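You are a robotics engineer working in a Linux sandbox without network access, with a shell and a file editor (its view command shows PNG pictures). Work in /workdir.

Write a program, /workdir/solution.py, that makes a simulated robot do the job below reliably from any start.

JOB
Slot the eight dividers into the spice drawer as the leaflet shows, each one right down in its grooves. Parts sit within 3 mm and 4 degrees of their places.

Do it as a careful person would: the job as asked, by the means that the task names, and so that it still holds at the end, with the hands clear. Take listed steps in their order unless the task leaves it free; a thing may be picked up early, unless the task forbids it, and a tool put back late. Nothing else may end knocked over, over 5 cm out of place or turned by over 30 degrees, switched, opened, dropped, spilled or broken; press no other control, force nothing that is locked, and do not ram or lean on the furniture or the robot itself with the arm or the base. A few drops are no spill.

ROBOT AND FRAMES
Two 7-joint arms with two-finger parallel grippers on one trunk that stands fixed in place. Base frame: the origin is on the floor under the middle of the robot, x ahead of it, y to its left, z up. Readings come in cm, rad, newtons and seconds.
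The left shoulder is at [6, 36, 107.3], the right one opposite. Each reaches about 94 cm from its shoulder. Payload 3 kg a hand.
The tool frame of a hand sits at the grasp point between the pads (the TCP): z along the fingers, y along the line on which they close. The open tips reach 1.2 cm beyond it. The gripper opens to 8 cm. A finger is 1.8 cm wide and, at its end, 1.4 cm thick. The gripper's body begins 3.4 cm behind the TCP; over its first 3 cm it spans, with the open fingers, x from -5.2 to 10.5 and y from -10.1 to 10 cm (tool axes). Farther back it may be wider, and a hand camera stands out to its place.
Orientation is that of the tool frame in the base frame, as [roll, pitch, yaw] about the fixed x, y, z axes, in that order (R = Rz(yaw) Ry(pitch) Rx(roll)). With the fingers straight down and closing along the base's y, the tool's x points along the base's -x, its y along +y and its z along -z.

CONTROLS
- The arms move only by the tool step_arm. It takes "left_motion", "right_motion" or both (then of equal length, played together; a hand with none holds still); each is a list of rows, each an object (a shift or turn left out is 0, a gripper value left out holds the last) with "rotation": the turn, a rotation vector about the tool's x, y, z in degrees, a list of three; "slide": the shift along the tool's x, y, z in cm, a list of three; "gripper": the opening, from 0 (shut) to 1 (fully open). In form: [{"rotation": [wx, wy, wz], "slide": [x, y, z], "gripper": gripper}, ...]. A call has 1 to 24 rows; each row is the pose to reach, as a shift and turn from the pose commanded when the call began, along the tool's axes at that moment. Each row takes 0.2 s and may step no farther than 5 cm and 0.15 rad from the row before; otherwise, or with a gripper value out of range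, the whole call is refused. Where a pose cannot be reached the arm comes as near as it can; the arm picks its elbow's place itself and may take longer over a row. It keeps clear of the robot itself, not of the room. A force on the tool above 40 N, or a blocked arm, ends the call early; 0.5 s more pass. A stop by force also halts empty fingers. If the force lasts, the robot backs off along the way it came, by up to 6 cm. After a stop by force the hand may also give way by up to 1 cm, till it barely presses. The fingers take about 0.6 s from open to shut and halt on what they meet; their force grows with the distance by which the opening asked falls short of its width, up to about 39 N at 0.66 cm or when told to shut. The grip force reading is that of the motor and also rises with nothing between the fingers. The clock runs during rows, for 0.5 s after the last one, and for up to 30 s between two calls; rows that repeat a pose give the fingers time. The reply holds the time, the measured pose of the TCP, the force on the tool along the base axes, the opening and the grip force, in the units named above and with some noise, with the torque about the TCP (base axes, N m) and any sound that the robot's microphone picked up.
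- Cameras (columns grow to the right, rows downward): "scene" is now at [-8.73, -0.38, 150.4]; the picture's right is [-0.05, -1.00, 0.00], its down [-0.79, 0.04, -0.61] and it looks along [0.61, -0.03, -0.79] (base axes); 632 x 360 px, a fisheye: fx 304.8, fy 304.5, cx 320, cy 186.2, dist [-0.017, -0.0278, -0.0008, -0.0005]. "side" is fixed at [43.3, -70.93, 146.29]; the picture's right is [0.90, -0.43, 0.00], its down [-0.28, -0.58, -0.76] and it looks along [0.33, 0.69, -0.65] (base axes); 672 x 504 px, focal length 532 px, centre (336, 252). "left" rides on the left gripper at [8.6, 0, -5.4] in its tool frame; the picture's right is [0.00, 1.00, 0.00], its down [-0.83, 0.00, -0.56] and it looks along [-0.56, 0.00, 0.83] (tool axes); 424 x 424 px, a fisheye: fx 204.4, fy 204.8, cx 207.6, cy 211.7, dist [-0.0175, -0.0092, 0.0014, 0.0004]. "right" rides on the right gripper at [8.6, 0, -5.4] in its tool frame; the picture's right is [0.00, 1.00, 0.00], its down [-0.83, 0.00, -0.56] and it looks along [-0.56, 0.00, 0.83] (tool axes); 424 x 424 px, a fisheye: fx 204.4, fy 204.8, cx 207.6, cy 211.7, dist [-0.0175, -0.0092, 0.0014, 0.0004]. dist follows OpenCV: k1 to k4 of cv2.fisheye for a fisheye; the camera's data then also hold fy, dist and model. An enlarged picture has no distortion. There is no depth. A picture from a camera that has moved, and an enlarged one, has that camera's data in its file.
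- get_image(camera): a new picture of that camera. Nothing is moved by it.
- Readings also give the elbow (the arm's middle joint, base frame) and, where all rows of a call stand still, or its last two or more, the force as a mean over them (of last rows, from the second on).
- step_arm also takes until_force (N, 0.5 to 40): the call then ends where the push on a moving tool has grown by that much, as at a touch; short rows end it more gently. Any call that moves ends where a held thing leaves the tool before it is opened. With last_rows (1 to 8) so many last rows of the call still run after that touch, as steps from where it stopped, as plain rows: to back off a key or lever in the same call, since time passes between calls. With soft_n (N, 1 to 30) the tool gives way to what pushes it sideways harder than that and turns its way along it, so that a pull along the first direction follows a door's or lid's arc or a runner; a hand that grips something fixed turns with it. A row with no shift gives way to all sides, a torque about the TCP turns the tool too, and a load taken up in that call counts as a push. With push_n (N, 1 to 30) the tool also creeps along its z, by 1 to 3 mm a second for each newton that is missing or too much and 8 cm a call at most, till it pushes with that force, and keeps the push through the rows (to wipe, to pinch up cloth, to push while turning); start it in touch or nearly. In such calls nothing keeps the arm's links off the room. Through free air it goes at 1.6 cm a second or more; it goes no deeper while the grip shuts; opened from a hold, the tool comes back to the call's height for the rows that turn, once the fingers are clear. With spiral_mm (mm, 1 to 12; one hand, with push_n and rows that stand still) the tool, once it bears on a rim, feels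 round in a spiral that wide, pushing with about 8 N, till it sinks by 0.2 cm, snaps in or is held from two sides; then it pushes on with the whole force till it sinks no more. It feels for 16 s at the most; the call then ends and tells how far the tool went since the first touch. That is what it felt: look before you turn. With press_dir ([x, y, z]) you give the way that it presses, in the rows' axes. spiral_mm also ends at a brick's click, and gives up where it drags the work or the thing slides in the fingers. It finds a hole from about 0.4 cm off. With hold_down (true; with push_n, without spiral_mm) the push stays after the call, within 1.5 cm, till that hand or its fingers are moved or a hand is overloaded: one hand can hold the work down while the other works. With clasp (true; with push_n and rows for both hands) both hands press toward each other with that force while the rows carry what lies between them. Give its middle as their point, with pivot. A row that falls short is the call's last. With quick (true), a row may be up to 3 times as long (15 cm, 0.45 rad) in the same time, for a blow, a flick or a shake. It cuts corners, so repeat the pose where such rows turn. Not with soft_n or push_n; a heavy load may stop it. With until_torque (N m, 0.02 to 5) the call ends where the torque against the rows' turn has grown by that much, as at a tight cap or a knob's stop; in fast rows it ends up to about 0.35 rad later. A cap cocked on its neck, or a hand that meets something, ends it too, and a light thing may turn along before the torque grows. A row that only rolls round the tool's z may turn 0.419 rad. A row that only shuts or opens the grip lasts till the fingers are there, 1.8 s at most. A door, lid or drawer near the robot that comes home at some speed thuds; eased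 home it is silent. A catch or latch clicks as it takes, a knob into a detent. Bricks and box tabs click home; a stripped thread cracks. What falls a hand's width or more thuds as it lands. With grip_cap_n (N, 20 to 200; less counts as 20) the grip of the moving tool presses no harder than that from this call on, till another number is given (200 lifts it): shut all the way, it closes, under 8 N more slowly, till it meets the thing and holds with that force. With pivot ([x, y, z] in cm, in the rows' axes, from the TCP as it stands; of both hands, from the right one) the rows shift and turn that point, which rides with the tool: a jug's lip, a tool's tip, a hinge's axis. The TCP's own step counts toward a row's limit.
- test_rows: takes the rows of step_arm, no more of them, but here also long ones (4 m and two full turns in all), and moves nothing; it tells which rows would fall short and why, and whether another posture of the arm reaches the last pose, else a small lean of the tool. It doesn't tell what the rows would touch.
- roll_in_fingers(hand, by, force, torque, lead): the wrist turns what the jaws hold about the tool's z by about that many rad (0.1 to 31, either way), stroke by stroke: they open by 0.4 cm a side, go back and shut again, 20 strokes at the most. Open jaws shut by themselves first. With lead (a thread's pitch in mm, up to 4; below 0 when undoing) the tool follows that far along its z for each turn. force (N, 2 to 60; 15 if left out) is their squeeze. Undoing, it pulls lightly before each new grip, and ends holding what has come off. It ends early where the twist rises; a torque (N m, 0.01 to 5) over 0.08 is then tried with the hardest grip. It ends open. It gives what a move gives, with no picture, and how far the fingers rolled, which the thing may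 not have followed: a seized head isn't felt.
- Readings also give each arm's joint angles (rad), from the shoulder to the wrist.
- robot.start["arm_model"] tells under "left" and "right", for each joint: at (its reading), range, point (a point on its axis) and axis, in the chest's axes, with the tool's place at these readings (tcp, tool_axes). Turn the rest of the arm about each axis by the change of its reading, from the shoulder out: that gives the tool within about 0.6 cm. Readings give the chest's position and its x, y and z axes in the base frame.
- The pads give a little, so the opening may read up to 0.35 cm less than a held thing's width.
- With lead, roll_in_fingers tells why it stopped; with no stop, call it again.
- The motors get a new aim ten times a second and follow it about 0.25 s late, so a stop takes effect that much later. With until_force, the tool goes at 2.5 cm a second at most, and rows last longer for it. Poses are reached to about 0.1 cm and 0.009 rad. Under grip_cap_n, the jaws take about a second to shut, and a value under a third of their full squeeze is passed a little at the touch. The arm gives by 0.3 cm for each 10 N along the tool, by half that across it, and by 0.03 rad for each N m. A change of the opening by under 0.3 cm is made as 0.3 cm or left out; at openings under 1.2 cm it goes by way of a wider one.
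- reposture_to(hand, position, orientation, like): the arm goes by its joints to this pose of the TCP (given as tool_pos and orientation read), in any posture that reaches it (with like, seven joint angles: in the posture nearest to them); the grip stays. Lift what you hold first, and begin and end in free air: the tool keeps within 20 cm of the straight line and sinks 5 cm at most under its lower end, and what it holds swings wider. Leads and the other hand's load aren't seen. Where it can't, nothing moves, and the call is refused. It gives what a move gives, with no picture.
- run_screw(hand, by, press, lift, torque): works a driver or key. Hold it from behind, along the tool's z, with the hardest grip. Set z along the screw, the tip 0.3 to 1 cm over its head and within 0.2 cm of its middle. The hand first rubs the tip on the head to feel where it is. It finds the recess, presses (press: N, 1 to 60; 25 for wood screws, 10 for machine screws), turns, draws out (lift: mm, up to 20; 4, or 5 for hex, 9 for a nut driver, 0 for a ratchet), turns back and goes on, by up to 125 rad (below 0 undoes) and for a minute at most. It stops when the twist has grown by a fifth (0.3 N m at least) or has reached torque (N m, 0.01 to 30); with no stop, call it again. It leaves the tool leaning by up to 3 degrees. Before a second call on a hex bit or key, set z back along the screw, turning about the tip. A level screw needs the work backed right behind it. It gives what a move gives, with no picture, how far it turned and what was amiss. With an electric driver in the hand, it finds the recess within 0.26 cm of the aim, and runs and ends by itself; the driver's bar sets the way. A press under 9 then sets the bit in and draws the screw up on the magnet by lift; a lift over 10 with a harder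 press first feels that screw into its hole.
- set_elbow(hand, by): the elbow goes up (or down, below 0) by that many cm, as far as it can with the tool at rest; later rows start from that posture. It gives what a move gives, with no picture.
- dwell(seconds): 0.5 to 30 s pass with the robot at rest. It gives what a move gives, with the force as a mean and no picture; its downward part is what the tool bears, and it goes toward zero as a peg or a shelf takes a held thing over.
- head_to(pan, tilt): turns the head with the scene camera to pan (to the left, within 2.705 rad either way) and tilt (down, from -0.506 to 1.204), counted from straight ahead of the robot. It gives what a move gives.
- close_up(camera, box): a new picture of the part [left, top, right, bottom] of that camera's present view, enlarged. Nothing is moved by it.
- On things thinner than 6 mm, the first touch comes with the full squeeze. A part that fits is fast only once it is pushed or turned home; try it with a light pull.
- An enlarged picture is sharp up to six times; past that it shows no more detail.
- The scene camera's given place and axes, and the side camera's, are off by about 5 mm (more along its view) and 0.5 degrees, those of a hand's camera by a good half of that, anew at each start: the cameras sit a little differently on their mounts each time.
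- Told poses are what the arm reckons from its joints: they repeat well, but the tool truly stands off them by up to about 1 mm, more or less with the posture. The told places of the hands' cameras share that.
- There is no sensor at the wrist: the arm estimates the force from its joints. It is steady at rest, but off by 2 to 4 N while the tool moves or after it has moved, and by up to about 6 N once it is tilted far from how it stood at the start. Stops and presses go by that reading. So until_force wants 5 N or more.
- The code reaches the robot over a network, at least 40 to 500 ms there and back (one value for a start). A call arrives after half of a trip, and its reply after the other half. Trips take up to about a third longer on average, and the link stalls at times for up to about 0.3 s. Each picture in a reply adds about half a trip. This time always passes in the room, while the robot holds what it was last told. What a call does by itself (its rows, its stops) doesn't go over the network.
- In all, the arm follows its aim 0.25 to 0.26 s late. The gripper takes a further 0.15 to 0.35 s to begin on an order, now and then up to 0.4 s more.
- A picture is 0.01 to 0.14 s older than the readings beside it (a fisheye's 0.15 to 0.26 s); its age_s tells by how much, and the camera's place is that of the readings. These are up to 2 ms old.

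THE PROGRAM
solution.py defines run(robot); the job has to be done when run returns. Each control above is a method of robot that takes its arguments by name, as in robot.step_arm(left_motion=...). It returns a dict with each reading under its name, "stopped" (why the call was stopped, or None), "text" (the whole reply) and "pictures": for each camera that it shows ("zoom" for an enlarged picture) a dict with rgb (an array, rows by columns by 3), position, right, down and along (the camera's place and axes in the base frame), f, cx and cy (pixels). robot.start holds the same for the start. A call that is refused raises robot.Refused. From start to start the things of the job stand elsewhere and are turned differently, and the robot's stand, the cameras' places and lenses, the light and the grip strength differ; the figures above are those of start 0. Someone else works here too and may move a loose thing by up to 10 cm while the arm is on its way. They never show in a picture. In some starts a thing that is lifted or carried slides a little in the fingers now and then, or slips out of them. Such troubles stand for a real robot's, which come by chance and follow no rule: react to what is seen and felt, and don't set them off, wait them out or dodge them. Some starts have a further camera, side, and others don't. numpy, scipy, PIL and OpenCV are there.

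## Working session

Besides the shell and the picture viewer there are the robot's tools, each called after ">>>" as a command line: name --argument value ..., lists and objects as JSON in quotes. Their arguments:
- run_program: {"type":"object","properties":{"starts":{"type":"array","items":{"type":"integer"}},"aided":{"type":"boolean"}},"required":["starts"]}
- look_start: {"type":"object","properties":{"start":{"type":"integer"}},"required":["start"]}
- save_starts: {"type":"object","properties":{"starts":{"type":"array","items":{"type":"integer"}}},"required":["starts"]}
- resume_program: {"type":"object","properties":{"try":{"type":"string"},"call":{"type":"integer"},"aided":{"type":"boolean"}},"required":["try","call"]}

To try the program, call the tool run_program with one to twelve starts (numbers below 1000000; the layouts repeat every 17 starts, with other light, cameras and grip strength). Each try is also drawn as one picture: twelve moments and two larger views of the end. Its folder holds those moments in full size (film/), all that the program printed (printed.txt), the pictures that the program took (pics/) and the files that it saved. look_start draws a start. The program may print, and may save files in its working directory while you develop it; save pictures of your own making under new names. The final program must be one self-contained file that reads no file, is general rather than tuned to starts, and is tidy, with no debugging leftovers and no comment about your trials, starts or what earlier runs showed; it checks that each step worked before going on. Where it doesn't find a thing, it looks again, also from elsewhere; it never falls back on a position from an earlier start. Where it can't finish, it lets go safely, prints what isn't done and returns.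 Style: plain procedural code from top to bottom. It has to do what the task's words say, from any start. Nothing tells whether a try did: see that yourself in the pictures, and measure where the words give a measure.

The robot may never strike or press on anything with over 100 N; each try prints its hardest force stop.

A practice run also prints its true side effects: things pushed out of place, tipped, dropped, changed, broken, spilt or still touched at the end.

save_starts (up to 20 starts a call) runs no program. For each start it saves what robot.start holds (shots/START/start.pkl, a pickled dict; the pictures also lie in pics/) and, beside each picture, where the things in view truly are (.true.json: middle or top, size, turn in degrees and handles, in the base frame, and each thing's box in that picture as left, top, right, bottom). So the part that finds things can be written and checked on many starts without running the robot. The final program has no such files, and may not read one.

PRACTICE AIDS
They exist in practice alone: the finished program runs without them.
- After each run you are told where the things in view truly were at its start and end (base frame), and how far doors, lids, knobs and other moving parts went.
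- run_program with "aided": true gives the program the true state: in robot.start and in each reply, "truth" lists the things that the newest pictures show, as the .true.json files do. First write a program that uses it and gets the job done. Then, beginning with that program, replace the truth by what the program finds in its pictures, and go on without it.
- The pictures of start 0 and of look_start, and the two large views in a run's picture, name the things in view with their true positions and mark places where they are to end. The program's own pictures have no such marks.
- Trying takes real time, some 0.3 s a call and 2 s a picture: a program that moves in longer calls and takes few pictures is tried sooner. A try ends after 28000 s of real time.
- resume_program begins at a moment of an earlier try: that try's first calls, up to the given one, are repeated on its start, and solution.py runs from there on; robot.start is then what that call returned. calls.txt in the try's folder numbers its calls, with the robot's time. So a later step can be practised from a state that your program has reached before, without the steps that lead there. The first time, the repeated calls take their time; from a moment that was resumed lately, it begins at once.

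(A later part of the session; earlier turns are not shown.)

```bash
cd /workdir && for s in 1 5 11; do echo == $s; grep -B9 "TROUBLE.*stops short" runs/023_start$s/log.txt | grep -v "tried\|locate" | cut -c1-200 | head -16; done; grep -h -B3 -A2 "40 N\|too hard\|force on the tool above" runs/023_start9/log.txt | cut -c1-260 | head; grep -n "stopped" runs/023_start9/log.txt | grep -v "changed" | cut -c1-330
```

```text
== 1
  move right (58.70 0.75 84.62 | -3.34 -12.75 -0.03) err [ 0.07 -0.02  0.04 -0.51 -0.24  0.42] [0.5, 0.5, 1.4] [-0.44, -0.14, -0.29] 0.6 26.2 J [ 1.   0.6 -0.4] T 1256.2 None 
  move right (58.70 0.75 84.62 | -3.34 -12.75 -0.03) err [-0.06 -0.02 -0.04  0.57 -0.24  0.23] [0.6, -0.2, 0.8] [-0.33, -0.17, -0.28] 0.6 25.9 J [ 1.   0.6 -0.4] T 1256.9 None 
  move right (58.70 0.75 82.52 | -3.34 -12.75 -0.03) err [ 0.03 -0.   -0.01  0.55  0.66 -0.75] [-0.4, -1.9, 1.6] [-0.47, -0.06, -0.14] 0.6 26.2 J [ 1.   0.6 -0.4] T 1259.3 None 
held short 0.57 [-0.06  0.04 -0.08 -0.09  1.55  0.34] in drawer (5.53 -6.95 9.32 | 90.47 1.30 -0.51)
  move right (58.76 0.70 78.66 | -3.49 -13.68 0.10) err [-0.52  0.05 -2.03 -0.12  0.67 -0.52] [1.7, -1.3, 2.3] [-0.32, -0.11, 0.02] 0.6 25.9 J [ 1.   0.7 -0.4] T 1262.8 stopped in row 8 (right hand): 
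  move right (58.78 0.74 80.46 | -3.19 -13.29 0.09) err [-0.07  0.   -0.29 -0.15 -0.2   0.19] [2.4, -1.8, 7.7] [-0.35, -0.01, 0.04] 0.6 26.1 J [ 1.   0.7 -0.4] T 1264.8 None 
down (5.55 -6.87 7.59 | 90.22 0.27 0.11)
TROUBLE the divider stops short of the drawer's floor
--
held short 0.56 [-0.02  0.04 -0.   -0.09  0.71  0.34] in drawer (5.53 -6.94 9.36 | 90.49 0.34 -0.07)
  move right (58.71 0.73 78.63 | -3.41 -13.35 0.10) err [-0.54  0.03 -2.08  0.21  0.6   0.01] [1.7, 0.5, 1.8] [-0.33, -0.13, -0.37] 0.6 26.0 J [ 1.   0.7 -0.3] T 1280.7 stopped in row 8 (right hand): 
  move right (58.75 0.75 80.48 | -3.41 -13.01 -0.02) err [-0.07 -0.01 -0.29 -0.18 -0.1   0.1 ] [2.1, -0.6, 7.0] [-0.35, -0.11, -0.36] 0.6 25.7 J [ 1.   0.7 -0.3] T 1282.6 None 
  move right (58.71 0.73 78.63 | -3.41 -13.35 0.10) err [-0.54  0.02 -2.08  0.13  0.6   0.01] [1.3, 0.2, 1.9] [-0.34, -0.18, -0.29] 0.6 25.8 J [ 1.   0.7 -0.3] T 1283.8 stopped in row 3 (right hand): 
  move right (58.75 0.74 80.48 | -3.41 -13.01 0.02) err [-0.07  0.   -0.29 -0.07 -0.    0.19] [2.0, -0.8, 6.8] [-0.37, -0.11, -0.27] 0.6 26.1 J [ 1.   0.7 -0.3] T 1285.8 None 
  move right (58.71 0.73 78.63 | -3.41 -13.35 0.10) err [-0.54  0.03 -2.08  0.21  0.6  -0.09] [1.2, -0.1, 2.0] [-0.35, -0.17, -0.3] 0.6 25.9 J [ 1.   0.7 -0.3] T 1287.0 stopped in row 3 (right hand): 
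  move right (58.75 0.75 80.48 | -3.36 -13.01 -0.03) err [-0.06  0.01 -0.28  0.    0.    0.  ] [-1.5, -3.6, 8.3] [-0.37, -0.12, -0.2] 0.6 26.3 J [ 1.   0.7 -0.3] T 1288.9 None 
== 5
  move right (75.08 1.34 78.72 | 2.27 -18.45 -0.01) err [-1.06  0.04 -3.83  0.34 -3.6   0.01] [-0.9, -1.6, -0.4] [0.23, -0.37, 0.1] 0.59 36.9 J [ 0.5  0.9 -0. ] T 644.2 stopped in row 4 (right hand): 
  move right (74.87 1.37 82.39 | 2.27 -20.51 -0.21) err [-0.02 -0.06 -0.05  0.03  0.9   0.09] [0.8, -2.2, -0.1] [0.31, -0.01, 0.19] 0.59 37.3 J [ 0.5  0.9 -0. ] T 646.2 None 
  move right (75.08 1.34 78.72 | 2.27 -18.45 -0.01) err [-0.4   0.06 -1.51  0.31 -1.3  -0.09] [1.0, -2.8, 1.8] [0.28, 0.04, 0.14] 0.59 37.3 J [ 0.5  1.  -0. ] T 648.5 stopped in row 8 (right hand): th
  move right (74.98 1.39 79.98 | 2.33 -19.19 -0.21) err [-0.02  0.04 -0.09  0.07  0.    0.19] [-0.3, -2.3, 0.8] [0.35, 0.01, 0.09] 0.59 36.9 J [ 0.5  1.  -0. ] T 650.6 None 
  move right (75.08 1.34 78.72 | 2.27 -18.45 -0.01) err [-0.3   0.05 -1.06  0.17 -0.6   0.1 ] [0.2, -3.2, 0.4] [0.6, 0.05, 0.17] 0.59 37.5 J [ 0.5  1.  -0. ] T 652.0 stopped in row 4 (right hand): the
  move right (75.03 1.38 79.52 | 2.21 -18.79 -0.09) err [-0.09  0.02 -0.11 -0.    0.1  -0.  ] [0.1, -2.3, 3.4] [0.42, 0.12, 0.2] 0.59 37.2 J [ 0.5  1.  -0. ] T 654.1 None 
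  move right (75.08 1.34 78.72 | 2.27 -18.45 -0.01) err [-0.29  0.04 -0.88  0.17 -0.5   0.1 ] [-0.5, -3.6, -0.1] [0.5, -0.02, 0.16] 0.59 36.9 J [ 0.5  1.  -0. ] T 655.4 stopped in row 3 (right hand): 
  move right (75.07 1.38 79.35 | 2.21 -18.74 -0.09) err [-0.11  0.02 -0.28 -0.03 -0.   -0.09] [-1.8, -4.5, 4.5] [0.54, 0.06, 0.17] 0.59 37.2 J [ 0.5  1.  -0. ] T 657.4 None 
down (5.53 6.90 6.44 | -90.03 0.29 0.07)
TROUBLE the divider stops short of the drawer's floor
== 11
  move left (68.91 13.26 78.74 | 178.81 -2.70 -0.05) err [-0.1  -0.   -1.88  0.27  0.21  0.02] [1.9, -2.6, 2.6] [0.16, 0.18, 0.12] 0.59 26.0 J [0.2 0.7 0.2] T 498.2 stopped in row 8 (left hand): the f
  move left (68.90 13.26 80.32 | 178.80 -2.58 -0.21) err [-0.01  0.01 -0.29  0.01  0.1   0.2 ] [-0.7, -1.3, 8.1] [0.18, 0.2, 0.12] 0.59 26.2 J [0.2 0.7 0.2] T 500.5 None 
  move left (68.91 13.26 78.74 | 178.81 -2.70 -0.05) err [-0.1   0.02 -1.87  0.28  0.31  0.22] [1.5, -2.9, 3.6] [0.23, 0.09, 0.06] 0.59 25.6 J [0.2 0.7 0.2] T 502.0 stopped in row 3 (left hand): the f
  move left (68.90 13.24 80.31 | 178.68 -2.52 -0.21) err [-0.    0.01 -0.28  0.   -0.   -0.  ] [-1.1, -1.6, 8.8] [0.23, 0.08, 0.07] 0.59 26.6 J [0.2 0.8 0.2] T 504.3 None 
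  move left (68.91 13.26 78.74 | 178.81 -2.70 -0.05) err [-0.09  0.03 -1.85  0.28  0.31  0.22] [1.2, -2.6, 3.6] [0.23, 0.0, 0.07] 0.59 26.3 J [0.2 0.8 0.2] T 505.9 stopped in row 3 (left hand): the fo
  move left (68.91 13.23 80.29 | 178.68 -2.52 -0.21) err [-0.01 -0.   -0.29 -0.2  -0.    0.  ] [-0.8, -4.1, 8.8] [0.22, 0.08, 0.07] 0.59 26.0 J [0.2 0.8 0.2] T 508.1 None 
  move left (68.91 13.26 78.74 | 178.81 -2.70 -0.05) err [-0.09  0.03 -1.84  0.28  0.31  0.22] [1.7, -3.3, 3.2] [0.21, 0.03, 0.05] 0.59 26.5 J [0.2 0.8 0.2] T 509.7 stopped in row 3 (left hand): the f
  move left (68.91 13.23 80.28 | 178.68 -2.52 -0.21) err [-0.01 -0.01 -0.29 -0.2  -0.    0.  ] [-0.6, -4.2, 8.9] [0.22, 0.09, 0.06] 0.59 26.6 J [0.2 0.8 0.2] T 511.9 None 
down (-11.19 -0.01 7.31 | 89.87 -0.18 0.04)
TROUBLE the divider stops short of the drawer's floor
  move left (80.39 46.46 78.09 | -176.66 4.69 22.17) err [ 0.06 -0.   -0.15 -0.23  0.47 -0.31] [-3.4, -1.6, 6.7] [0.14, -0.1, 0.04] 2.16 0.0 J [-0.8  1.3  0.9] T 1087.6 None 
  move left (80.39 46.46 78.09 | -176.66 4.69 22.17) err [ 0.05  0.02 -0.14  0.33  0.01  0.04] [-0.6, 0.2, 7.6] [0.13, -0.12, 0.06] 2.18 0.1 J [-0.8  1.3  0.9] T 1088.6 None 
  move left (80.39 46.46 78.09 | -176.66 4.69 22.17) err [ 0.05  0.   -0.13  0.33  0.19  0.12] [-2.4, -0.1, 11.2] [0.18, -0.11, 0.08] 2.16 0.0 J [-0.8  1.3  0.9] T 1089.6 None 
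  grip left 0.59 27.8 [-1.3, -0.8, 5.4] stopped in row 1 (left hand): the force on the tool passed its limit at 40 N (the readings are from after the stop); the commanded pose is now the measured one
  move left (80.61 46.29 88.04 | -176.62 4.87 22.61) err [-0.05 -0.02  0.4   0.3   0.18  0.08] [-0.3, 0.5, 0.1] [-0.24, 0.09, -0.02] 0.0 22.3 J [-0.8  1.2  1. ] T 1092.7 stopped in row 6 (left hand): the held thing left the tool; the commanded pose is now the 
TROUBLE the divider slipped out of the fingers
47:  move left (77.26 41.72 87.95 | -1.52 -0.11 0.49) err [ 0.03 -0.01  1.88 -0.    0.   -0.2 ] [-0.1, -0.2, 0.0] [0.12, 0.11, 0.17] 0.0 21.7 J [-0.1  0.8  0. ] T 115.3 stopped in row 5 (left hand): the held thing left the tool; the commanded pose is now the measured one 
92:  move left (77.07 41.80 87.90 | -1.87 0.00 -0.26) err [-0.02  0.03  2.6   0.   -0.2   0.  ] [-1.7, -0.7, -0.4] [0.0, -0.14, 0.04] 0.0 21.6 J [-0.1  0.8 -0. ] T 163.1 stopped in row 4 (left hand): the held thing left the tool; the commanded pose is now the measured one 
446:  move right (66.67 -27.80 87.90 | -7.71 -0.11 -0.38) err [-0.04 -0.01  0.04 -0.   -0.1  -0.2 ] [0.4, 0.6, 0.0] [-0.12, 0.0, -0.12] 0.64 0.0 J [0.1 0.4 0.1] T 631.0 stopped in row 7 (right hand): the held thing left the tool; the commanded pose is now the measured one 
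778:  grip left 0.59 27.8 [-1.3, -0.8, 5.4] stopped in row 1 (left hand): the force on the tool passed its limit at 40 N (the readings are from after the stop); the commanded pose is now the measured one
779:  move left (80.61 46.29 88.04 | -176.62 4.87 22.61) err [-0.05 -0.02  0.4   0.3   0.18  0.08] [-0.3, 0.5, 0.1] [-0.24, 0.09, -0.02] 0.0 22.3 J [-0.8  1.2  1. ] T 1092.7 stopped in row 6 (left hand): the held thing left the tool; the commanded pose is now the measured one 
```

```bash
cd /workdir && grep -H "^down" runs/0{13,14,15,16,17,18,19,22,23}*/log.txt | awk '{z=$4; n++; if (z>6.25) print $0} END {print n}' | sed 's#runs/##; s#/log.txt##'; grep -h "^down" runs/0{13,14,15,16,17,18,19,22,23}*/log.txt | awk '{printf "%.1f\n",$4}' | sort | uniq -c | tr '\n' ';'; echo; grep -h "^seated" runs/0{13,14,15,16,17,18,19,22,23}*/log.txt | awk '{printf "%.2f\n",int($2*20)/20}' | sort | uniq -c | tr '\n' ';'
```

```text
013_start24:down (5.66 -6.89 8.14 | 89.85 0.09 -0.05)
013_start24:down (5.64 -6.95 8.19 | 90.16 0.43 0.28)
013_start24:down (5.61 -6.89 8.21 | 90.18 0.54 -0.28)
013_start24:down (5.62 -6.81 8.26 | 89.94 0.24 -0.01)
013_start24:down (5.69 -6.91 8.21 | 89.90 -0.03 0.13)
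019_start0:down (5.59 6.93 7.66 | -90.00 0.47 0.29)
019_start0:down (5.58 6.81 7.67 | -90.13 0.05 0.16)
019_start0:down (5.57 6.89 7.50 | -89.88 -0.06 -0.03)
019_start0:down (5.57 6.99 8.27 | -90.24 -0.48 -0.14)
019_start0:down (5.61 7.01 8.27 | -90.02 -0.47 -0.01)
019_start0:down (5.60 6.92 8.29 | -90.15 -0.07 -0.15)
019_start6:down (-0.16 -3.66 8.51 | 179.88 0.49 0.04)
022_start0:down (11.12 -0.00 6.63 | 90.07 -0.01 0.21)
022_start14:down (11.20 0.10 6.30 | 89.98 0.19 0.07)
022_start14:down (11.20 -0.05 6.27 | 89.80 -0.04 0.05)
022_start2:down (11.26 -0.04 6.30 | 90.02 -0.45 0.23)
023_start1:down (5.55 -6.87 7.59 | 90.22 0.27 0.11)
023_start1:down (5.56 -6.84 7.63 | 90.02 0.34 -0.13)
023_start1:down (5.57 -6.49 7.98 | 90.00 -0.85 0.07)
023_start1:down (5.55 -6.86 7.55 | 90.12 -0.43 -0.13)
023_start1:down (5.70 -6.81 7.72 | 90.23 -0.34 -0.31)
023_start11:down (-11.19 -0.01 7.31 | 89.87 -0.18 0.04)
023_start5:down (5.53 6.90 6.44 | -90.03 0.29 0.07)
023_start5:down (5.57 6.97 6.35 | -90.03 0.18 -0.07)
023_start6:down (-0.23 3.94 7.52 | -179.85 0.64 -0.37)
023_start6:down (5.59 6.99 7.85 | -89.88 0.92 0.20)
292
     12 5.7;    166 5.8;     74 5.9;      9 6.0;      4 6.1;      1 6.2;      4 6.3;      1 6.4;      1 6.6;      1 7.3;      3 7.5;      2 7.6;      3 7.7;      1 7.8;      1 8.0;      1 8.1;      3 8.2;      4 8.3;      1 8.5;
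     85 0.00;    131 0.05;     38 0.10;     13 0.15;      2 0.20;      1 10.90;      1 11.15;      1 11.70;      1 12.25;      1 12.60;      3 12.80;      2 12.85;      3 13.00;      1 13.55;      1 13.90;      1 14.45;      1 16.25;      1 19.00;      1 19.45;      1 19.70;      1 19.80;      1 21.40;      1 23.00;      1 23.05;      1 24.55;      1 25.65;      1 27.00;      1 28.05;      7 28.10;      1 28.20;      2 28.90;      2 28.95;      1 29.00;      1 29.20;      2 30.10;      1 30.15;      1 31.15;      1 32.40;      7 36.40;      1 36.45;      1 36.60;      1 38.35;      2 38.65;      4 38.70;      4 38.75;      1 40.10;      3 40.15;      1 40.20;      1 40.55;      1 41.00;      1 41.10;      1 41.20;      1 43.10;      1 43.35;      1 43.65;      1 43.70;      1 44.45;      8 44.85;      1 45.65;      1 46.00;      6 46.05;      1 46.10;      1 47.70;      1 48.05;      1 48.25;      2 48.65;      1 49.10;      1 49.45;      2 49.95;      1 5.50;      1 5.55;      1 5.80;      1 51.85;      1 51.90;      1 52.25;      1 52.30;      1 52.50;      1 56.80;      1 58.30;      1 58.35;      1 59.45;      1 6.75;      1 61.30;      1 62.55;      1 7.25;      1 7.80;      1 8.00;      1 8.15;      1 8.20;      1 9.05;
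```

```bash
cd /workdir && for r in 013_start24 019_start0; do echo == $r; grep -n "^down\|^held\|TROUBLE\|=====\|^seated\|^part\|DROPPED\|^meeting" runs/$r/log.txt | sed -n '/short/,$p' | cut -c1-150 | head -60; done
```

```text
== 013_start24
298:===== ('short', np.float64(5.6), 6.9, -90) 404.7
305:part short 0.84 [ 0.   -0.01  0.   -0.3  -0.   -0.04]
306:seated 43.67
317:held short 0.92 [ 0.04 -0.1  -0.01  0.04 -0.51  0.38] in drawer (5.59 6.97 14.80 | -89.81 -0.18 0.13)
322:held short 0.88 [-0.05  0.03 -0.05 -0.02  0.05  0.05] in drawer (5.70 6.91 11.52 | -90.24 -0.03 -0.42)
327:held short 0.87 [ 0.01 -0.01  0.02 -0.02 -0.59 -0.16] in drawer (5.57 6.86 9.43 | -89.91 0.07 0.21)
330:down (5.61 6.91 5.81 | -90.11 -0.04 -0.02)
336:part short 0.86 [-0.02  0.01  0.07  0.02  0.26 -0.  ]
337:seated 0.09
338:===== ('short', np.float64(5.6), -6.9, 90) 459.2
342:part short 0.53 [-0.0000e+00 -2.6000e-01  6.0000e-02 -1.0000e-02  4.6000e-01 -3.1401e+02]
343:TROUBLE a short divider is not where it was left
349:part short 0.79 [ 0.04  0.04  0.01 -0.42 -0.01 -0.08]
350:seated 41.2
362:held short 0.78 [-0.03  0.13 -0.07 -0.01 -0.75  0.45] in drawer (5.65 -6.66 14.55 | 90.54 -0.32 0.24)
367:held short 0.84 [ 0.02 -0.04  0.02 -0.   -0.02 -0.07] in drawer (5.63 -6.86 11.52 | 90.03 0.14 0.23)
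371:held short 0.74 [-0.02  0.01 -0.06 -0.    2.26 -0.09] in drawer (5.56 -6.92 9.39 | 90.02 1.06 -0.28)
380:down (5.66 -6.89 8.14 | 89.85 0.09 -0.05)
381:TROUBLE the divider stops short of the drawer's floor
387:held short 0.77 [ 0.02  0.02  0.03 -0.04 -3.25  0.33] in drawer (5.58 -6.92 14.82 | 90.39 -2.10 -0.18)
392:held short 0.89 [-0.02 -0.04  0.01 -0.01 -0.15 -0.04] in drawer (5.62 -6.87 11.54 | 89.79 0.03 -0.02)
396:held short 0.77 [-0.03  0.05 -0.02  0.01  2.08 -0.24] in drawer (5.62 -6.91 9.34 | 90.28 1.12 0.40)
399:down (5.64 -6.95 8.19 | 90.16 0.43 0.28)
400:TROUBLE the divider stops short of the drawer's floor
406:held short 0.8 [ 0.    0.    0.09 -0.01 -2.67  0.31] in drawer (5.60 -6.88 14.84 | 89.78 -1.55 -0.06)
411:held short 0.84 [ 0.01 -0.01 -0.03 -0.01 -0.13 -0.03] in drawer (5.53 -6.88 11.48 | 89.77 -0.21 0.14)
416:held short 0.81 [-0.01  0.   -0.09  0.    1.43 -0.29] in drawer (5.57 -6.86 9.37 | 90.29 1.23 -0.17)
419:down (5.61 -6.89 8.21 | 90.18 0.54 -0.28)
420:TROUBLE the divider stops short of the drawer's floor
426:held short 0.8 [ 0.03  0.    0.06  0.01 -1.52  0.03] in drawer (5.68 -6.82 14.82 | 89.74 -0.68 0.26)
431:held short 0.85 [-0.02  0.03  0.03  0.01 -0.17  0.2 ] in drawer (5.53 -6.89 11.59 | 90.15 -0.44 -0.09)
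438:held short 0.78 [-0.02 -0.01 -0.01 -0.    0.83  0.1 ] in drawer (5.58 -6.85 9.39 | 89.99 0.53 0.05)
447:down (5.62 -6.81 8.26 | 89.94 0.24 -0.01)
448:TROUBLE the divider stops short of the drawer's floor
454:held short 0.78 [ 0.02 -0.01 -0.03 -0.   -1.75  0.11] in drawer (5.68 -6.88 14.81 | 89.91 -0.91 -0.06)
459:held short 0.85 [-0.   -0.01  0.03 -0.01 -0.05 -0.08] in drawer (5.60 -6.87 11.59 | 90.24 0.29 0.14)
464:held short 0.8 [-0.03 -0.01 -0.   -0.    0.5  -0.2 ] in drawer (5.59 -6.89 9.38 | 90.26 0.15 -0.45)
473:down (5.69 -6.91 8.21 | 89.90 -0.03 0.13)
474:TROUBLE the divider stops short of the drawer's floor
== 019_start0
278:===== ('short', np.float64(5.6), 6.9, -90) 380.9
284:part short 0.89 [ 0.06  0.04  0.03 -0.49 -0.1  -0.03]
294:DROPPED at (76.54 10.56 87.86 | -178.57 6.93 0.09)
295:TROUBLE injected drop
345:meeting 0.88 [-0.33  0.08 -0.28 -0.68 -5.83 -0.78]
386:held short 0.58 [ 0.11  0.15 -0.08  0.12  6.7  -0.4 ] in drawer (5.48 6.71 14.69 | -89.97 3.95 0.28)
391:held short 0.65 [ 0.05 -0.01 -0.02 -0.01  0.58 -0.02] in drawer (5.62 6.80 11.44 | -89.77 0.64 0.01)
398:held short 0.63 [ 0.03 -0.02 -0.09  0.11  1.42 -0.47] in drawer (5.59 6.92 9.35 | -89.94 0.81 0.00)
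401:down (5.59 6.93 7.66 | -90.00 0.47 0.29)
402:TROUBLE the divider stops short of the drawer's floor
408:held short 0.61 [ 0.03  0.    0.06 -0.04 -1.6   0.48] in drawer (5.65 6.85 14.85 | -90.20 -0.66 -0.15)
413:held short 0.7 [-0.   -0.02 -0.05 -0.    0.8  -0.01] in drawer (5.69 6.91 11.42 | -89.80 0.08 -0.03)
420:held short 0.59 [ 0.14  0.04 -0.1  -0.03  1.65  0.14] in drawer (5.61 6.74 9.24 | -90.24 0.97 0.16)
429:down (5.58 6.81 7.67 | -90.13 0.05 0.16)
430:TROUBLE the divider stops short of the drawer's floor
452:held short 0.52 [-0.03 -0.07 -0.    0.11 -1.41 -0.53] in drawer (5.33 6.82 14.71 | -90.29 -0.92 -0.03)
457:held short 0.65 [-0.02  0.09 -0.01 -0.14  0.54  0.62] in drawer (5.54 6.90 11.49 | -89.76 0.77 -0.13)
464:held short 0.62 [-0.06 -0.03 -0.07  0.06  1.33 -0.26] in drawer (5.57 6.86 9.32 | -89.82 0.74 0.26)
473:down (5.57 6.89 7.50 | -89.88 -0.06 -0.03)
474:TROUBLE the divider stops short of the drawer's floor
527:meeting 0.75 [ 0.86  0.05  0.06 -0.15 -0.73  9.7 ]
543:held short 0.69 [ 0.21  0.05  0.11  0.02  3.06 -0.39] in drawer (5.76 6.78 14.97 | -90.67 1.81 0.37)
548:held short 0.63 [0.01 0.01 0.06 0.01 0.43 0.01] in drawer (5.58 6.94 11.58 | -90.13 0.17 0.23)
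552:held short 0.58 [-0.01  0.01 -0.05  0.01 -0.46  0.02] in drawer (5.58 6.93 9.33 | -90.06 -0.19 0.27)
561:down (5.57 6.99 8.27 | -90.24 -0.48 -0.14)
562:TROUBLE the divider stops short of the drawer's floor
568:held short 0.73 [-0.01  0.    0.06  0.02 -0.4  -0.13] in drawer (5.63 6.83 14.83 | -90.25 -0.00 0.19)
573:held short 0.6 [-0.01 -0.02  0.03  0.02 -0.01 -0.14] in drawer (5.59 6.91 11.50 | -89.82 -0.06 0.26)
579:held short 0.57 [-0.01  0.01 -0.08 -0.   -0.62  0.25] in drawer (5.62 6.93 9.35 | -89.84 -0.35 0.40)
588:down (5.61 7.01 8.27 | -90.02 -0.47 -0.01)
589:TROUBLE the divider stops short of the drawer's floor
595:held short 0.7 [ 0.    0.    0.04  0.03 -1.53 -0.11] in drawer (5.62 6.90 14.81 | -90.08 -0.97 -0.09)
600:held short 0.55 [ 0.   -0.01 -0.06  0.01 -1.33  0.1 ] in drawer (5.59 6.86 11.41 | -90.01 -1.02 0.06)
607:held short 0.58 [ 0.03 -0.    0.01  0.   -0.23  0.01] in drawer (5.62 6.96 9.30 | -89.92 -0.47 -0.03)
616:down (5.60 6.92 8.29 | -90.15 -0.07 -0.15)
617:TROUBLE the divider stops short of the drawer's floor
669:held short 0.65 [-0.13  0.15  0.14  0.01 -0.05 -0.15] in drawer (5.69 6.85 14.91 | -90.25 0.14 0.06)
674:held short 0.67 [-0.02 -0.02  0.04  0.04 -0.08 -0.3 ] in drawer (5.59 6.94 11.54 | -89.89 0.08 0.06)
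678:held short 0.62 [ 0.01 -0.02 -0.13  0.01  3.04 -0.1 ] in drawer (5.53 6.90 9.29 | -90.54 1.97 0.27)
681:down (5.58 6.94 5.87 | -89.86 0.25 -0.24)
686:part short 0.88 [ 0.03  0.   -0.03  0.05  0.65  0.07]
687:seated 0.07
688:===== ('short', np.float64(5.6), -6.9, 90) 913.6
697:part short 0.88 [ 0.06  0.06  0.01  0.42 -0.08  0.15]
708:DROPPED at (80.67 28.46 87.97 | -155.48 4.70 1.18)
709:TROUBLE injected drop
759:held short 0.52 [ 0.08  0.09  0.02 -0.02 -0.6  -0.09] in drawer (5.68 -6.72 14.82 | 89.39 -0.47 -0.09)
764:held short 0.59 [-0.04  0.05  0.11 -0.01 -0.65  0.53] in drawer (5.60 -6.91 11.57 | 90.68 -0.40 -0.20)
771:held short 0.6 [ 0.08  0.   -0.06 -0.01 -0.05  0.38] in drawer (5.58 -6.79 9.36 | 89.89 0.03 -0.03)
774:down (5.57 -6.85 5.88 | 90.12 -0.43 -0.02)
779:part short 0.94 [ 0.02  0.    0.04  0.13 -0.68 -0.13]
780:seated 0.09
```

```bash
cd /workdir && sed -n "/1256.2/,\$p" runs/023_start1/log.txt | grep -n "^down\|^held\|TROUBLE\|=====\|^seated\|^part\|DROPPED\|^meeting\|^locate\|^find"  | cut -c1-150 | head -70
```

```text
4:locate drawer (68.11 5.73 74.06 | -93.22 0.01 0.25) 0.71 [-0.   -0.04  0.06  0.44  0.02  0.12]
6:held short 0.57 [-0.06  0.04 -0.08 -0.09  1.55  0.34] in drawer (5.53 -6.95 9.32 | 90.47 1.30 -0.51)
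9:down (5.55 -6.87 7.59 | 90.22 0.27 0.11)
10:TROUBLE the divider stops short of the drawer's floor
14:locate drawer (68.12 5.74 74.06 | -93.40 -0.06 0.22) 0.85 [-0.01  0.01  0.06  0.38 -0.11 -0.31]
16:held short 0.62 [ 0.1  -0.02 -0.01  0.05  0.32 -0.13] in drawer (5.70 -6.78 14.78 | 90.24 0.01 0.59)
19:locate drawer (68.06 5.76 74.09 | -93.35 0.00 0.14) 0.8 [-0.02 -0.06  0.09  0.24  0.01  0.09]
21:held short 0.62 [-0.07 -0.03  0.09  0.11 -1.76 -0.56] in drawer (5.62 -6.92 11.54 | 89.42 -1.07 -0.36)
24:locate drawer (68.11 5.74 74.12 | -93.34 0.05 0.35) 0.67 [0.02 0.05 0.12 0.6  0.09 0.01]
26:held short 0.56 [-0.02  0.04 -0.   -0.09  0.71  0.34] in drawer (5.53 -6.94 9.36 | 90.49 0.34 -0.07)
33:down (5.56 -6.84 7.63 | 90.02 0.34 -0.13)
34:TROUBLE the divider stops short of the drawer's floor
38:locate drawer (68.13 5.77 74.07 | -93.41 -0.05 0.26) 0.87 [-0.03  0.02  0.07  0.45 -0.08 -0.12]
40:held short 0.55 [-0.23 -0.03  0.18  0.11 -9.67 -0.55] in drawer (5.64 -7.18 14.99 | 89.73 -5.68 0.11)
43:locate drawer (68.12 5.78 74.09 | -93.37 -0.06 0.29) 0.81 [-0.01 -0.    0.09  0.5  -0.11  0.07]
45:held short 0.62 [-0.05 -0.01  0.09 -0.03 -0.36  0.03] in drawer (5.65 -6.90 11.61 | 89.81 -0.13 -0.04)
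47:locate drawer (68.14 5.75 74.17 | -93.38 0.06 0.49) 0.75 [ 0.03  0.02  0.17  0.86  0.11 -0.03]
49:held short 0.69 [ 0.33 -0.02 -0.03 -0.01  5.3  -0.07] in drawer (5.59 -6.57 9.32 | 89.83 3.17 0.12)
52:locate drawer (68.11 5.77 74.12 | -93.40 -0.06 0.33) 0.8 [-0.02 -0.03  0.12  0.58 -0.1  -0.03]
54:held short 0.57 [-0.17 -0.02 -0.09  0.06  2.77 -0.4 ] in drawer (5.70 -6.78 11.47 | 90.11 1.45 0.11)
59:locate drawer (68.09 5.77 74.12 | -93.36 0.04 0.38) 0.74 [ 0.01 -0.02  0.12  0.67  0.07  0.08]
61:held short 0.61 [ 0.08  0.01 -0.02 -0.04 -1.39  0.25] in drawer (5.57 -6.50 9.37 | 90.20 -1.02 -0.05)
64:down (5.57 -6.49 7.98 | 90.00 -0.85 0.07)
65:TROUBLE the divider stops short of the drawer's floor
118:locate drawer (65.85 5.62 73.97 | -97.13 0.11 -0.35) 0.49 [ 0.28 -2.23 -0.03 -0.61  0.2  -6.58]
121:find drawer (73.53 3.95 74.26 | -97.11 -0.08 0.13) 0.87
122:TROUBLE the drawer was not where it had been
126:locate drawer (73.41 4.69 73.96 | -97.18 -0.01 -0.25) 0.75 [-0.72 -0.21 -0.04 -0.44 -0.03 -0.13]
128:held short 0.49 [ 0.29  0.08  0.03  0.01 -2.62 -1.56] in drawer (6.28 -6.54 15.15 | 88.67 -1.50 -0.06)
131:locate drawer (73.41 4.70 73.98 | -97.15 0.11 -0.28) 0.79 [-0.01  0.   -0.02 -0.48  0.2   0.05]
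133:held short 0.55 [-0.03  0.   -0.02 -0.02  0.62 -0.77] in drawer (5.58 -6.91 11.48 | 89.62 0.49 0.06)
136:locate drawer (73.41 4.69 74.03 | -97.14 0.16 -0.28) 0.8 [ 0.01  0.    0.03 -0.49  0.28  0.02]
138:held short 0.53 [-0.07 -0.01  0.04  0.06 -1.99 -0.01] in drawer (5.56 -6.93 9.47 | 90.08 -1.12 -0.35)
145:down (5.55 -6.86 7.55 | 90.12 -0.43 -0.13)
146:TROUBLE the divider stops short of the drawer's floor
150:locate drawer (73.37 4.71 74.02 | -97.12 0.10 -0.33) 0.76 [-0.01 -0.05  0.02 -0.57  0.17  0.04]
152:held short 0.46 [ 0.03 -0.01  0.07  0.04 -0.27  0.18] in drawer (5.68 -6.85 14.82 | 89.85 -0.34 0.30)
155:locate drawer (73.39 4.70 73.99 | -97.18 0.22 -0.41) 0.75 [ 0.    0.02 -0.01 -0.71  0.38 -0.11]
157:held short 0.55 [-0.01  0.04 -0.01 -0.01 -0.4  -0.39] in drawer (5.54 -6.99 11.49 | 89.68 -0.53 0.29)
162:locate drawer (73.40 4.69 73.98 | -97.17 0.23 -0.40) 0.75 [ 0.01  0.02 -0.02 -0.7   0.41  0.01]
164:held short 0.51 [-0.02 -0.01 -0.07  0.04 -0.76  0.02] in drawer (5.63 -6.93 9.41 | 90.22 -0.57 -0.12)
173:down (5.70 -6.81 7.72 | 90.23 -0.34 -0.31)
174:TROUBLE the divider stops short of the drawer's floor
226:locate drawer (73.06 4.40 74.04 | -97.64 -0.11 0.03) 0.72 [ 0.33 -0.3   0.04  0.05 -0.19 -0.81]
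228:held short 0.79 [ 0.06 -0.04  0.19 -0.01 -0.82  0.09] in drawer (5.49 -6.44 14.97 | 90.45 0.15 0.42)
231:locate drawer (73.00 4.39 74.04 | -97.77 -0.03 0.03) 0.85 [ 0.02 -0.06  0.04  0.04 -0.04 -0.24]
233:held short 0.74 [-0.02 -0.01  0.05 -0.04 -0.1  -0.09] in drawer (5.64 -6.85 11.55 | 90.09 -0.02 -0.21)
238:locate drawer (73.01 4.39 74.08 | -97.81 0.02 0.03) 0.87 [-0.    0.01  0.08  0.06  0.03 -0.06]
240:held short 0.75 [-0.    0.02  0.01 -0.02 -0.38 -0.11] in drawer (5.53 -6.90 9.35 | 90.06 -0.23 -0.26)
243:down (5.51 -6.86 5.92 | 90.14 -0.86 -0.04)
248:locate drawer (72.94 4.65 74.04 | -97.87 -0.01 0.08) 0.91 [-0.25 -0.11  0.04  0.13 -0.02 -0.1 ]
249:part short 0.89 [ 0.07  0.02 -0.05  0.03  0.27  0.04]
250:seated 0.1
252:locate drawer (73.01 4.59 73.99 | -97.92 0.05 -0.01) 0.87 [ 0.05  0.08 -0.01 -0.01  0.09 -0.09]
260:locate drawer (80.37 7.62 73.99 | -92.76 0.02 0.10) 0.93 [ 0.01  0.03 -0.01  0.17  0.04  0.2 ]
```

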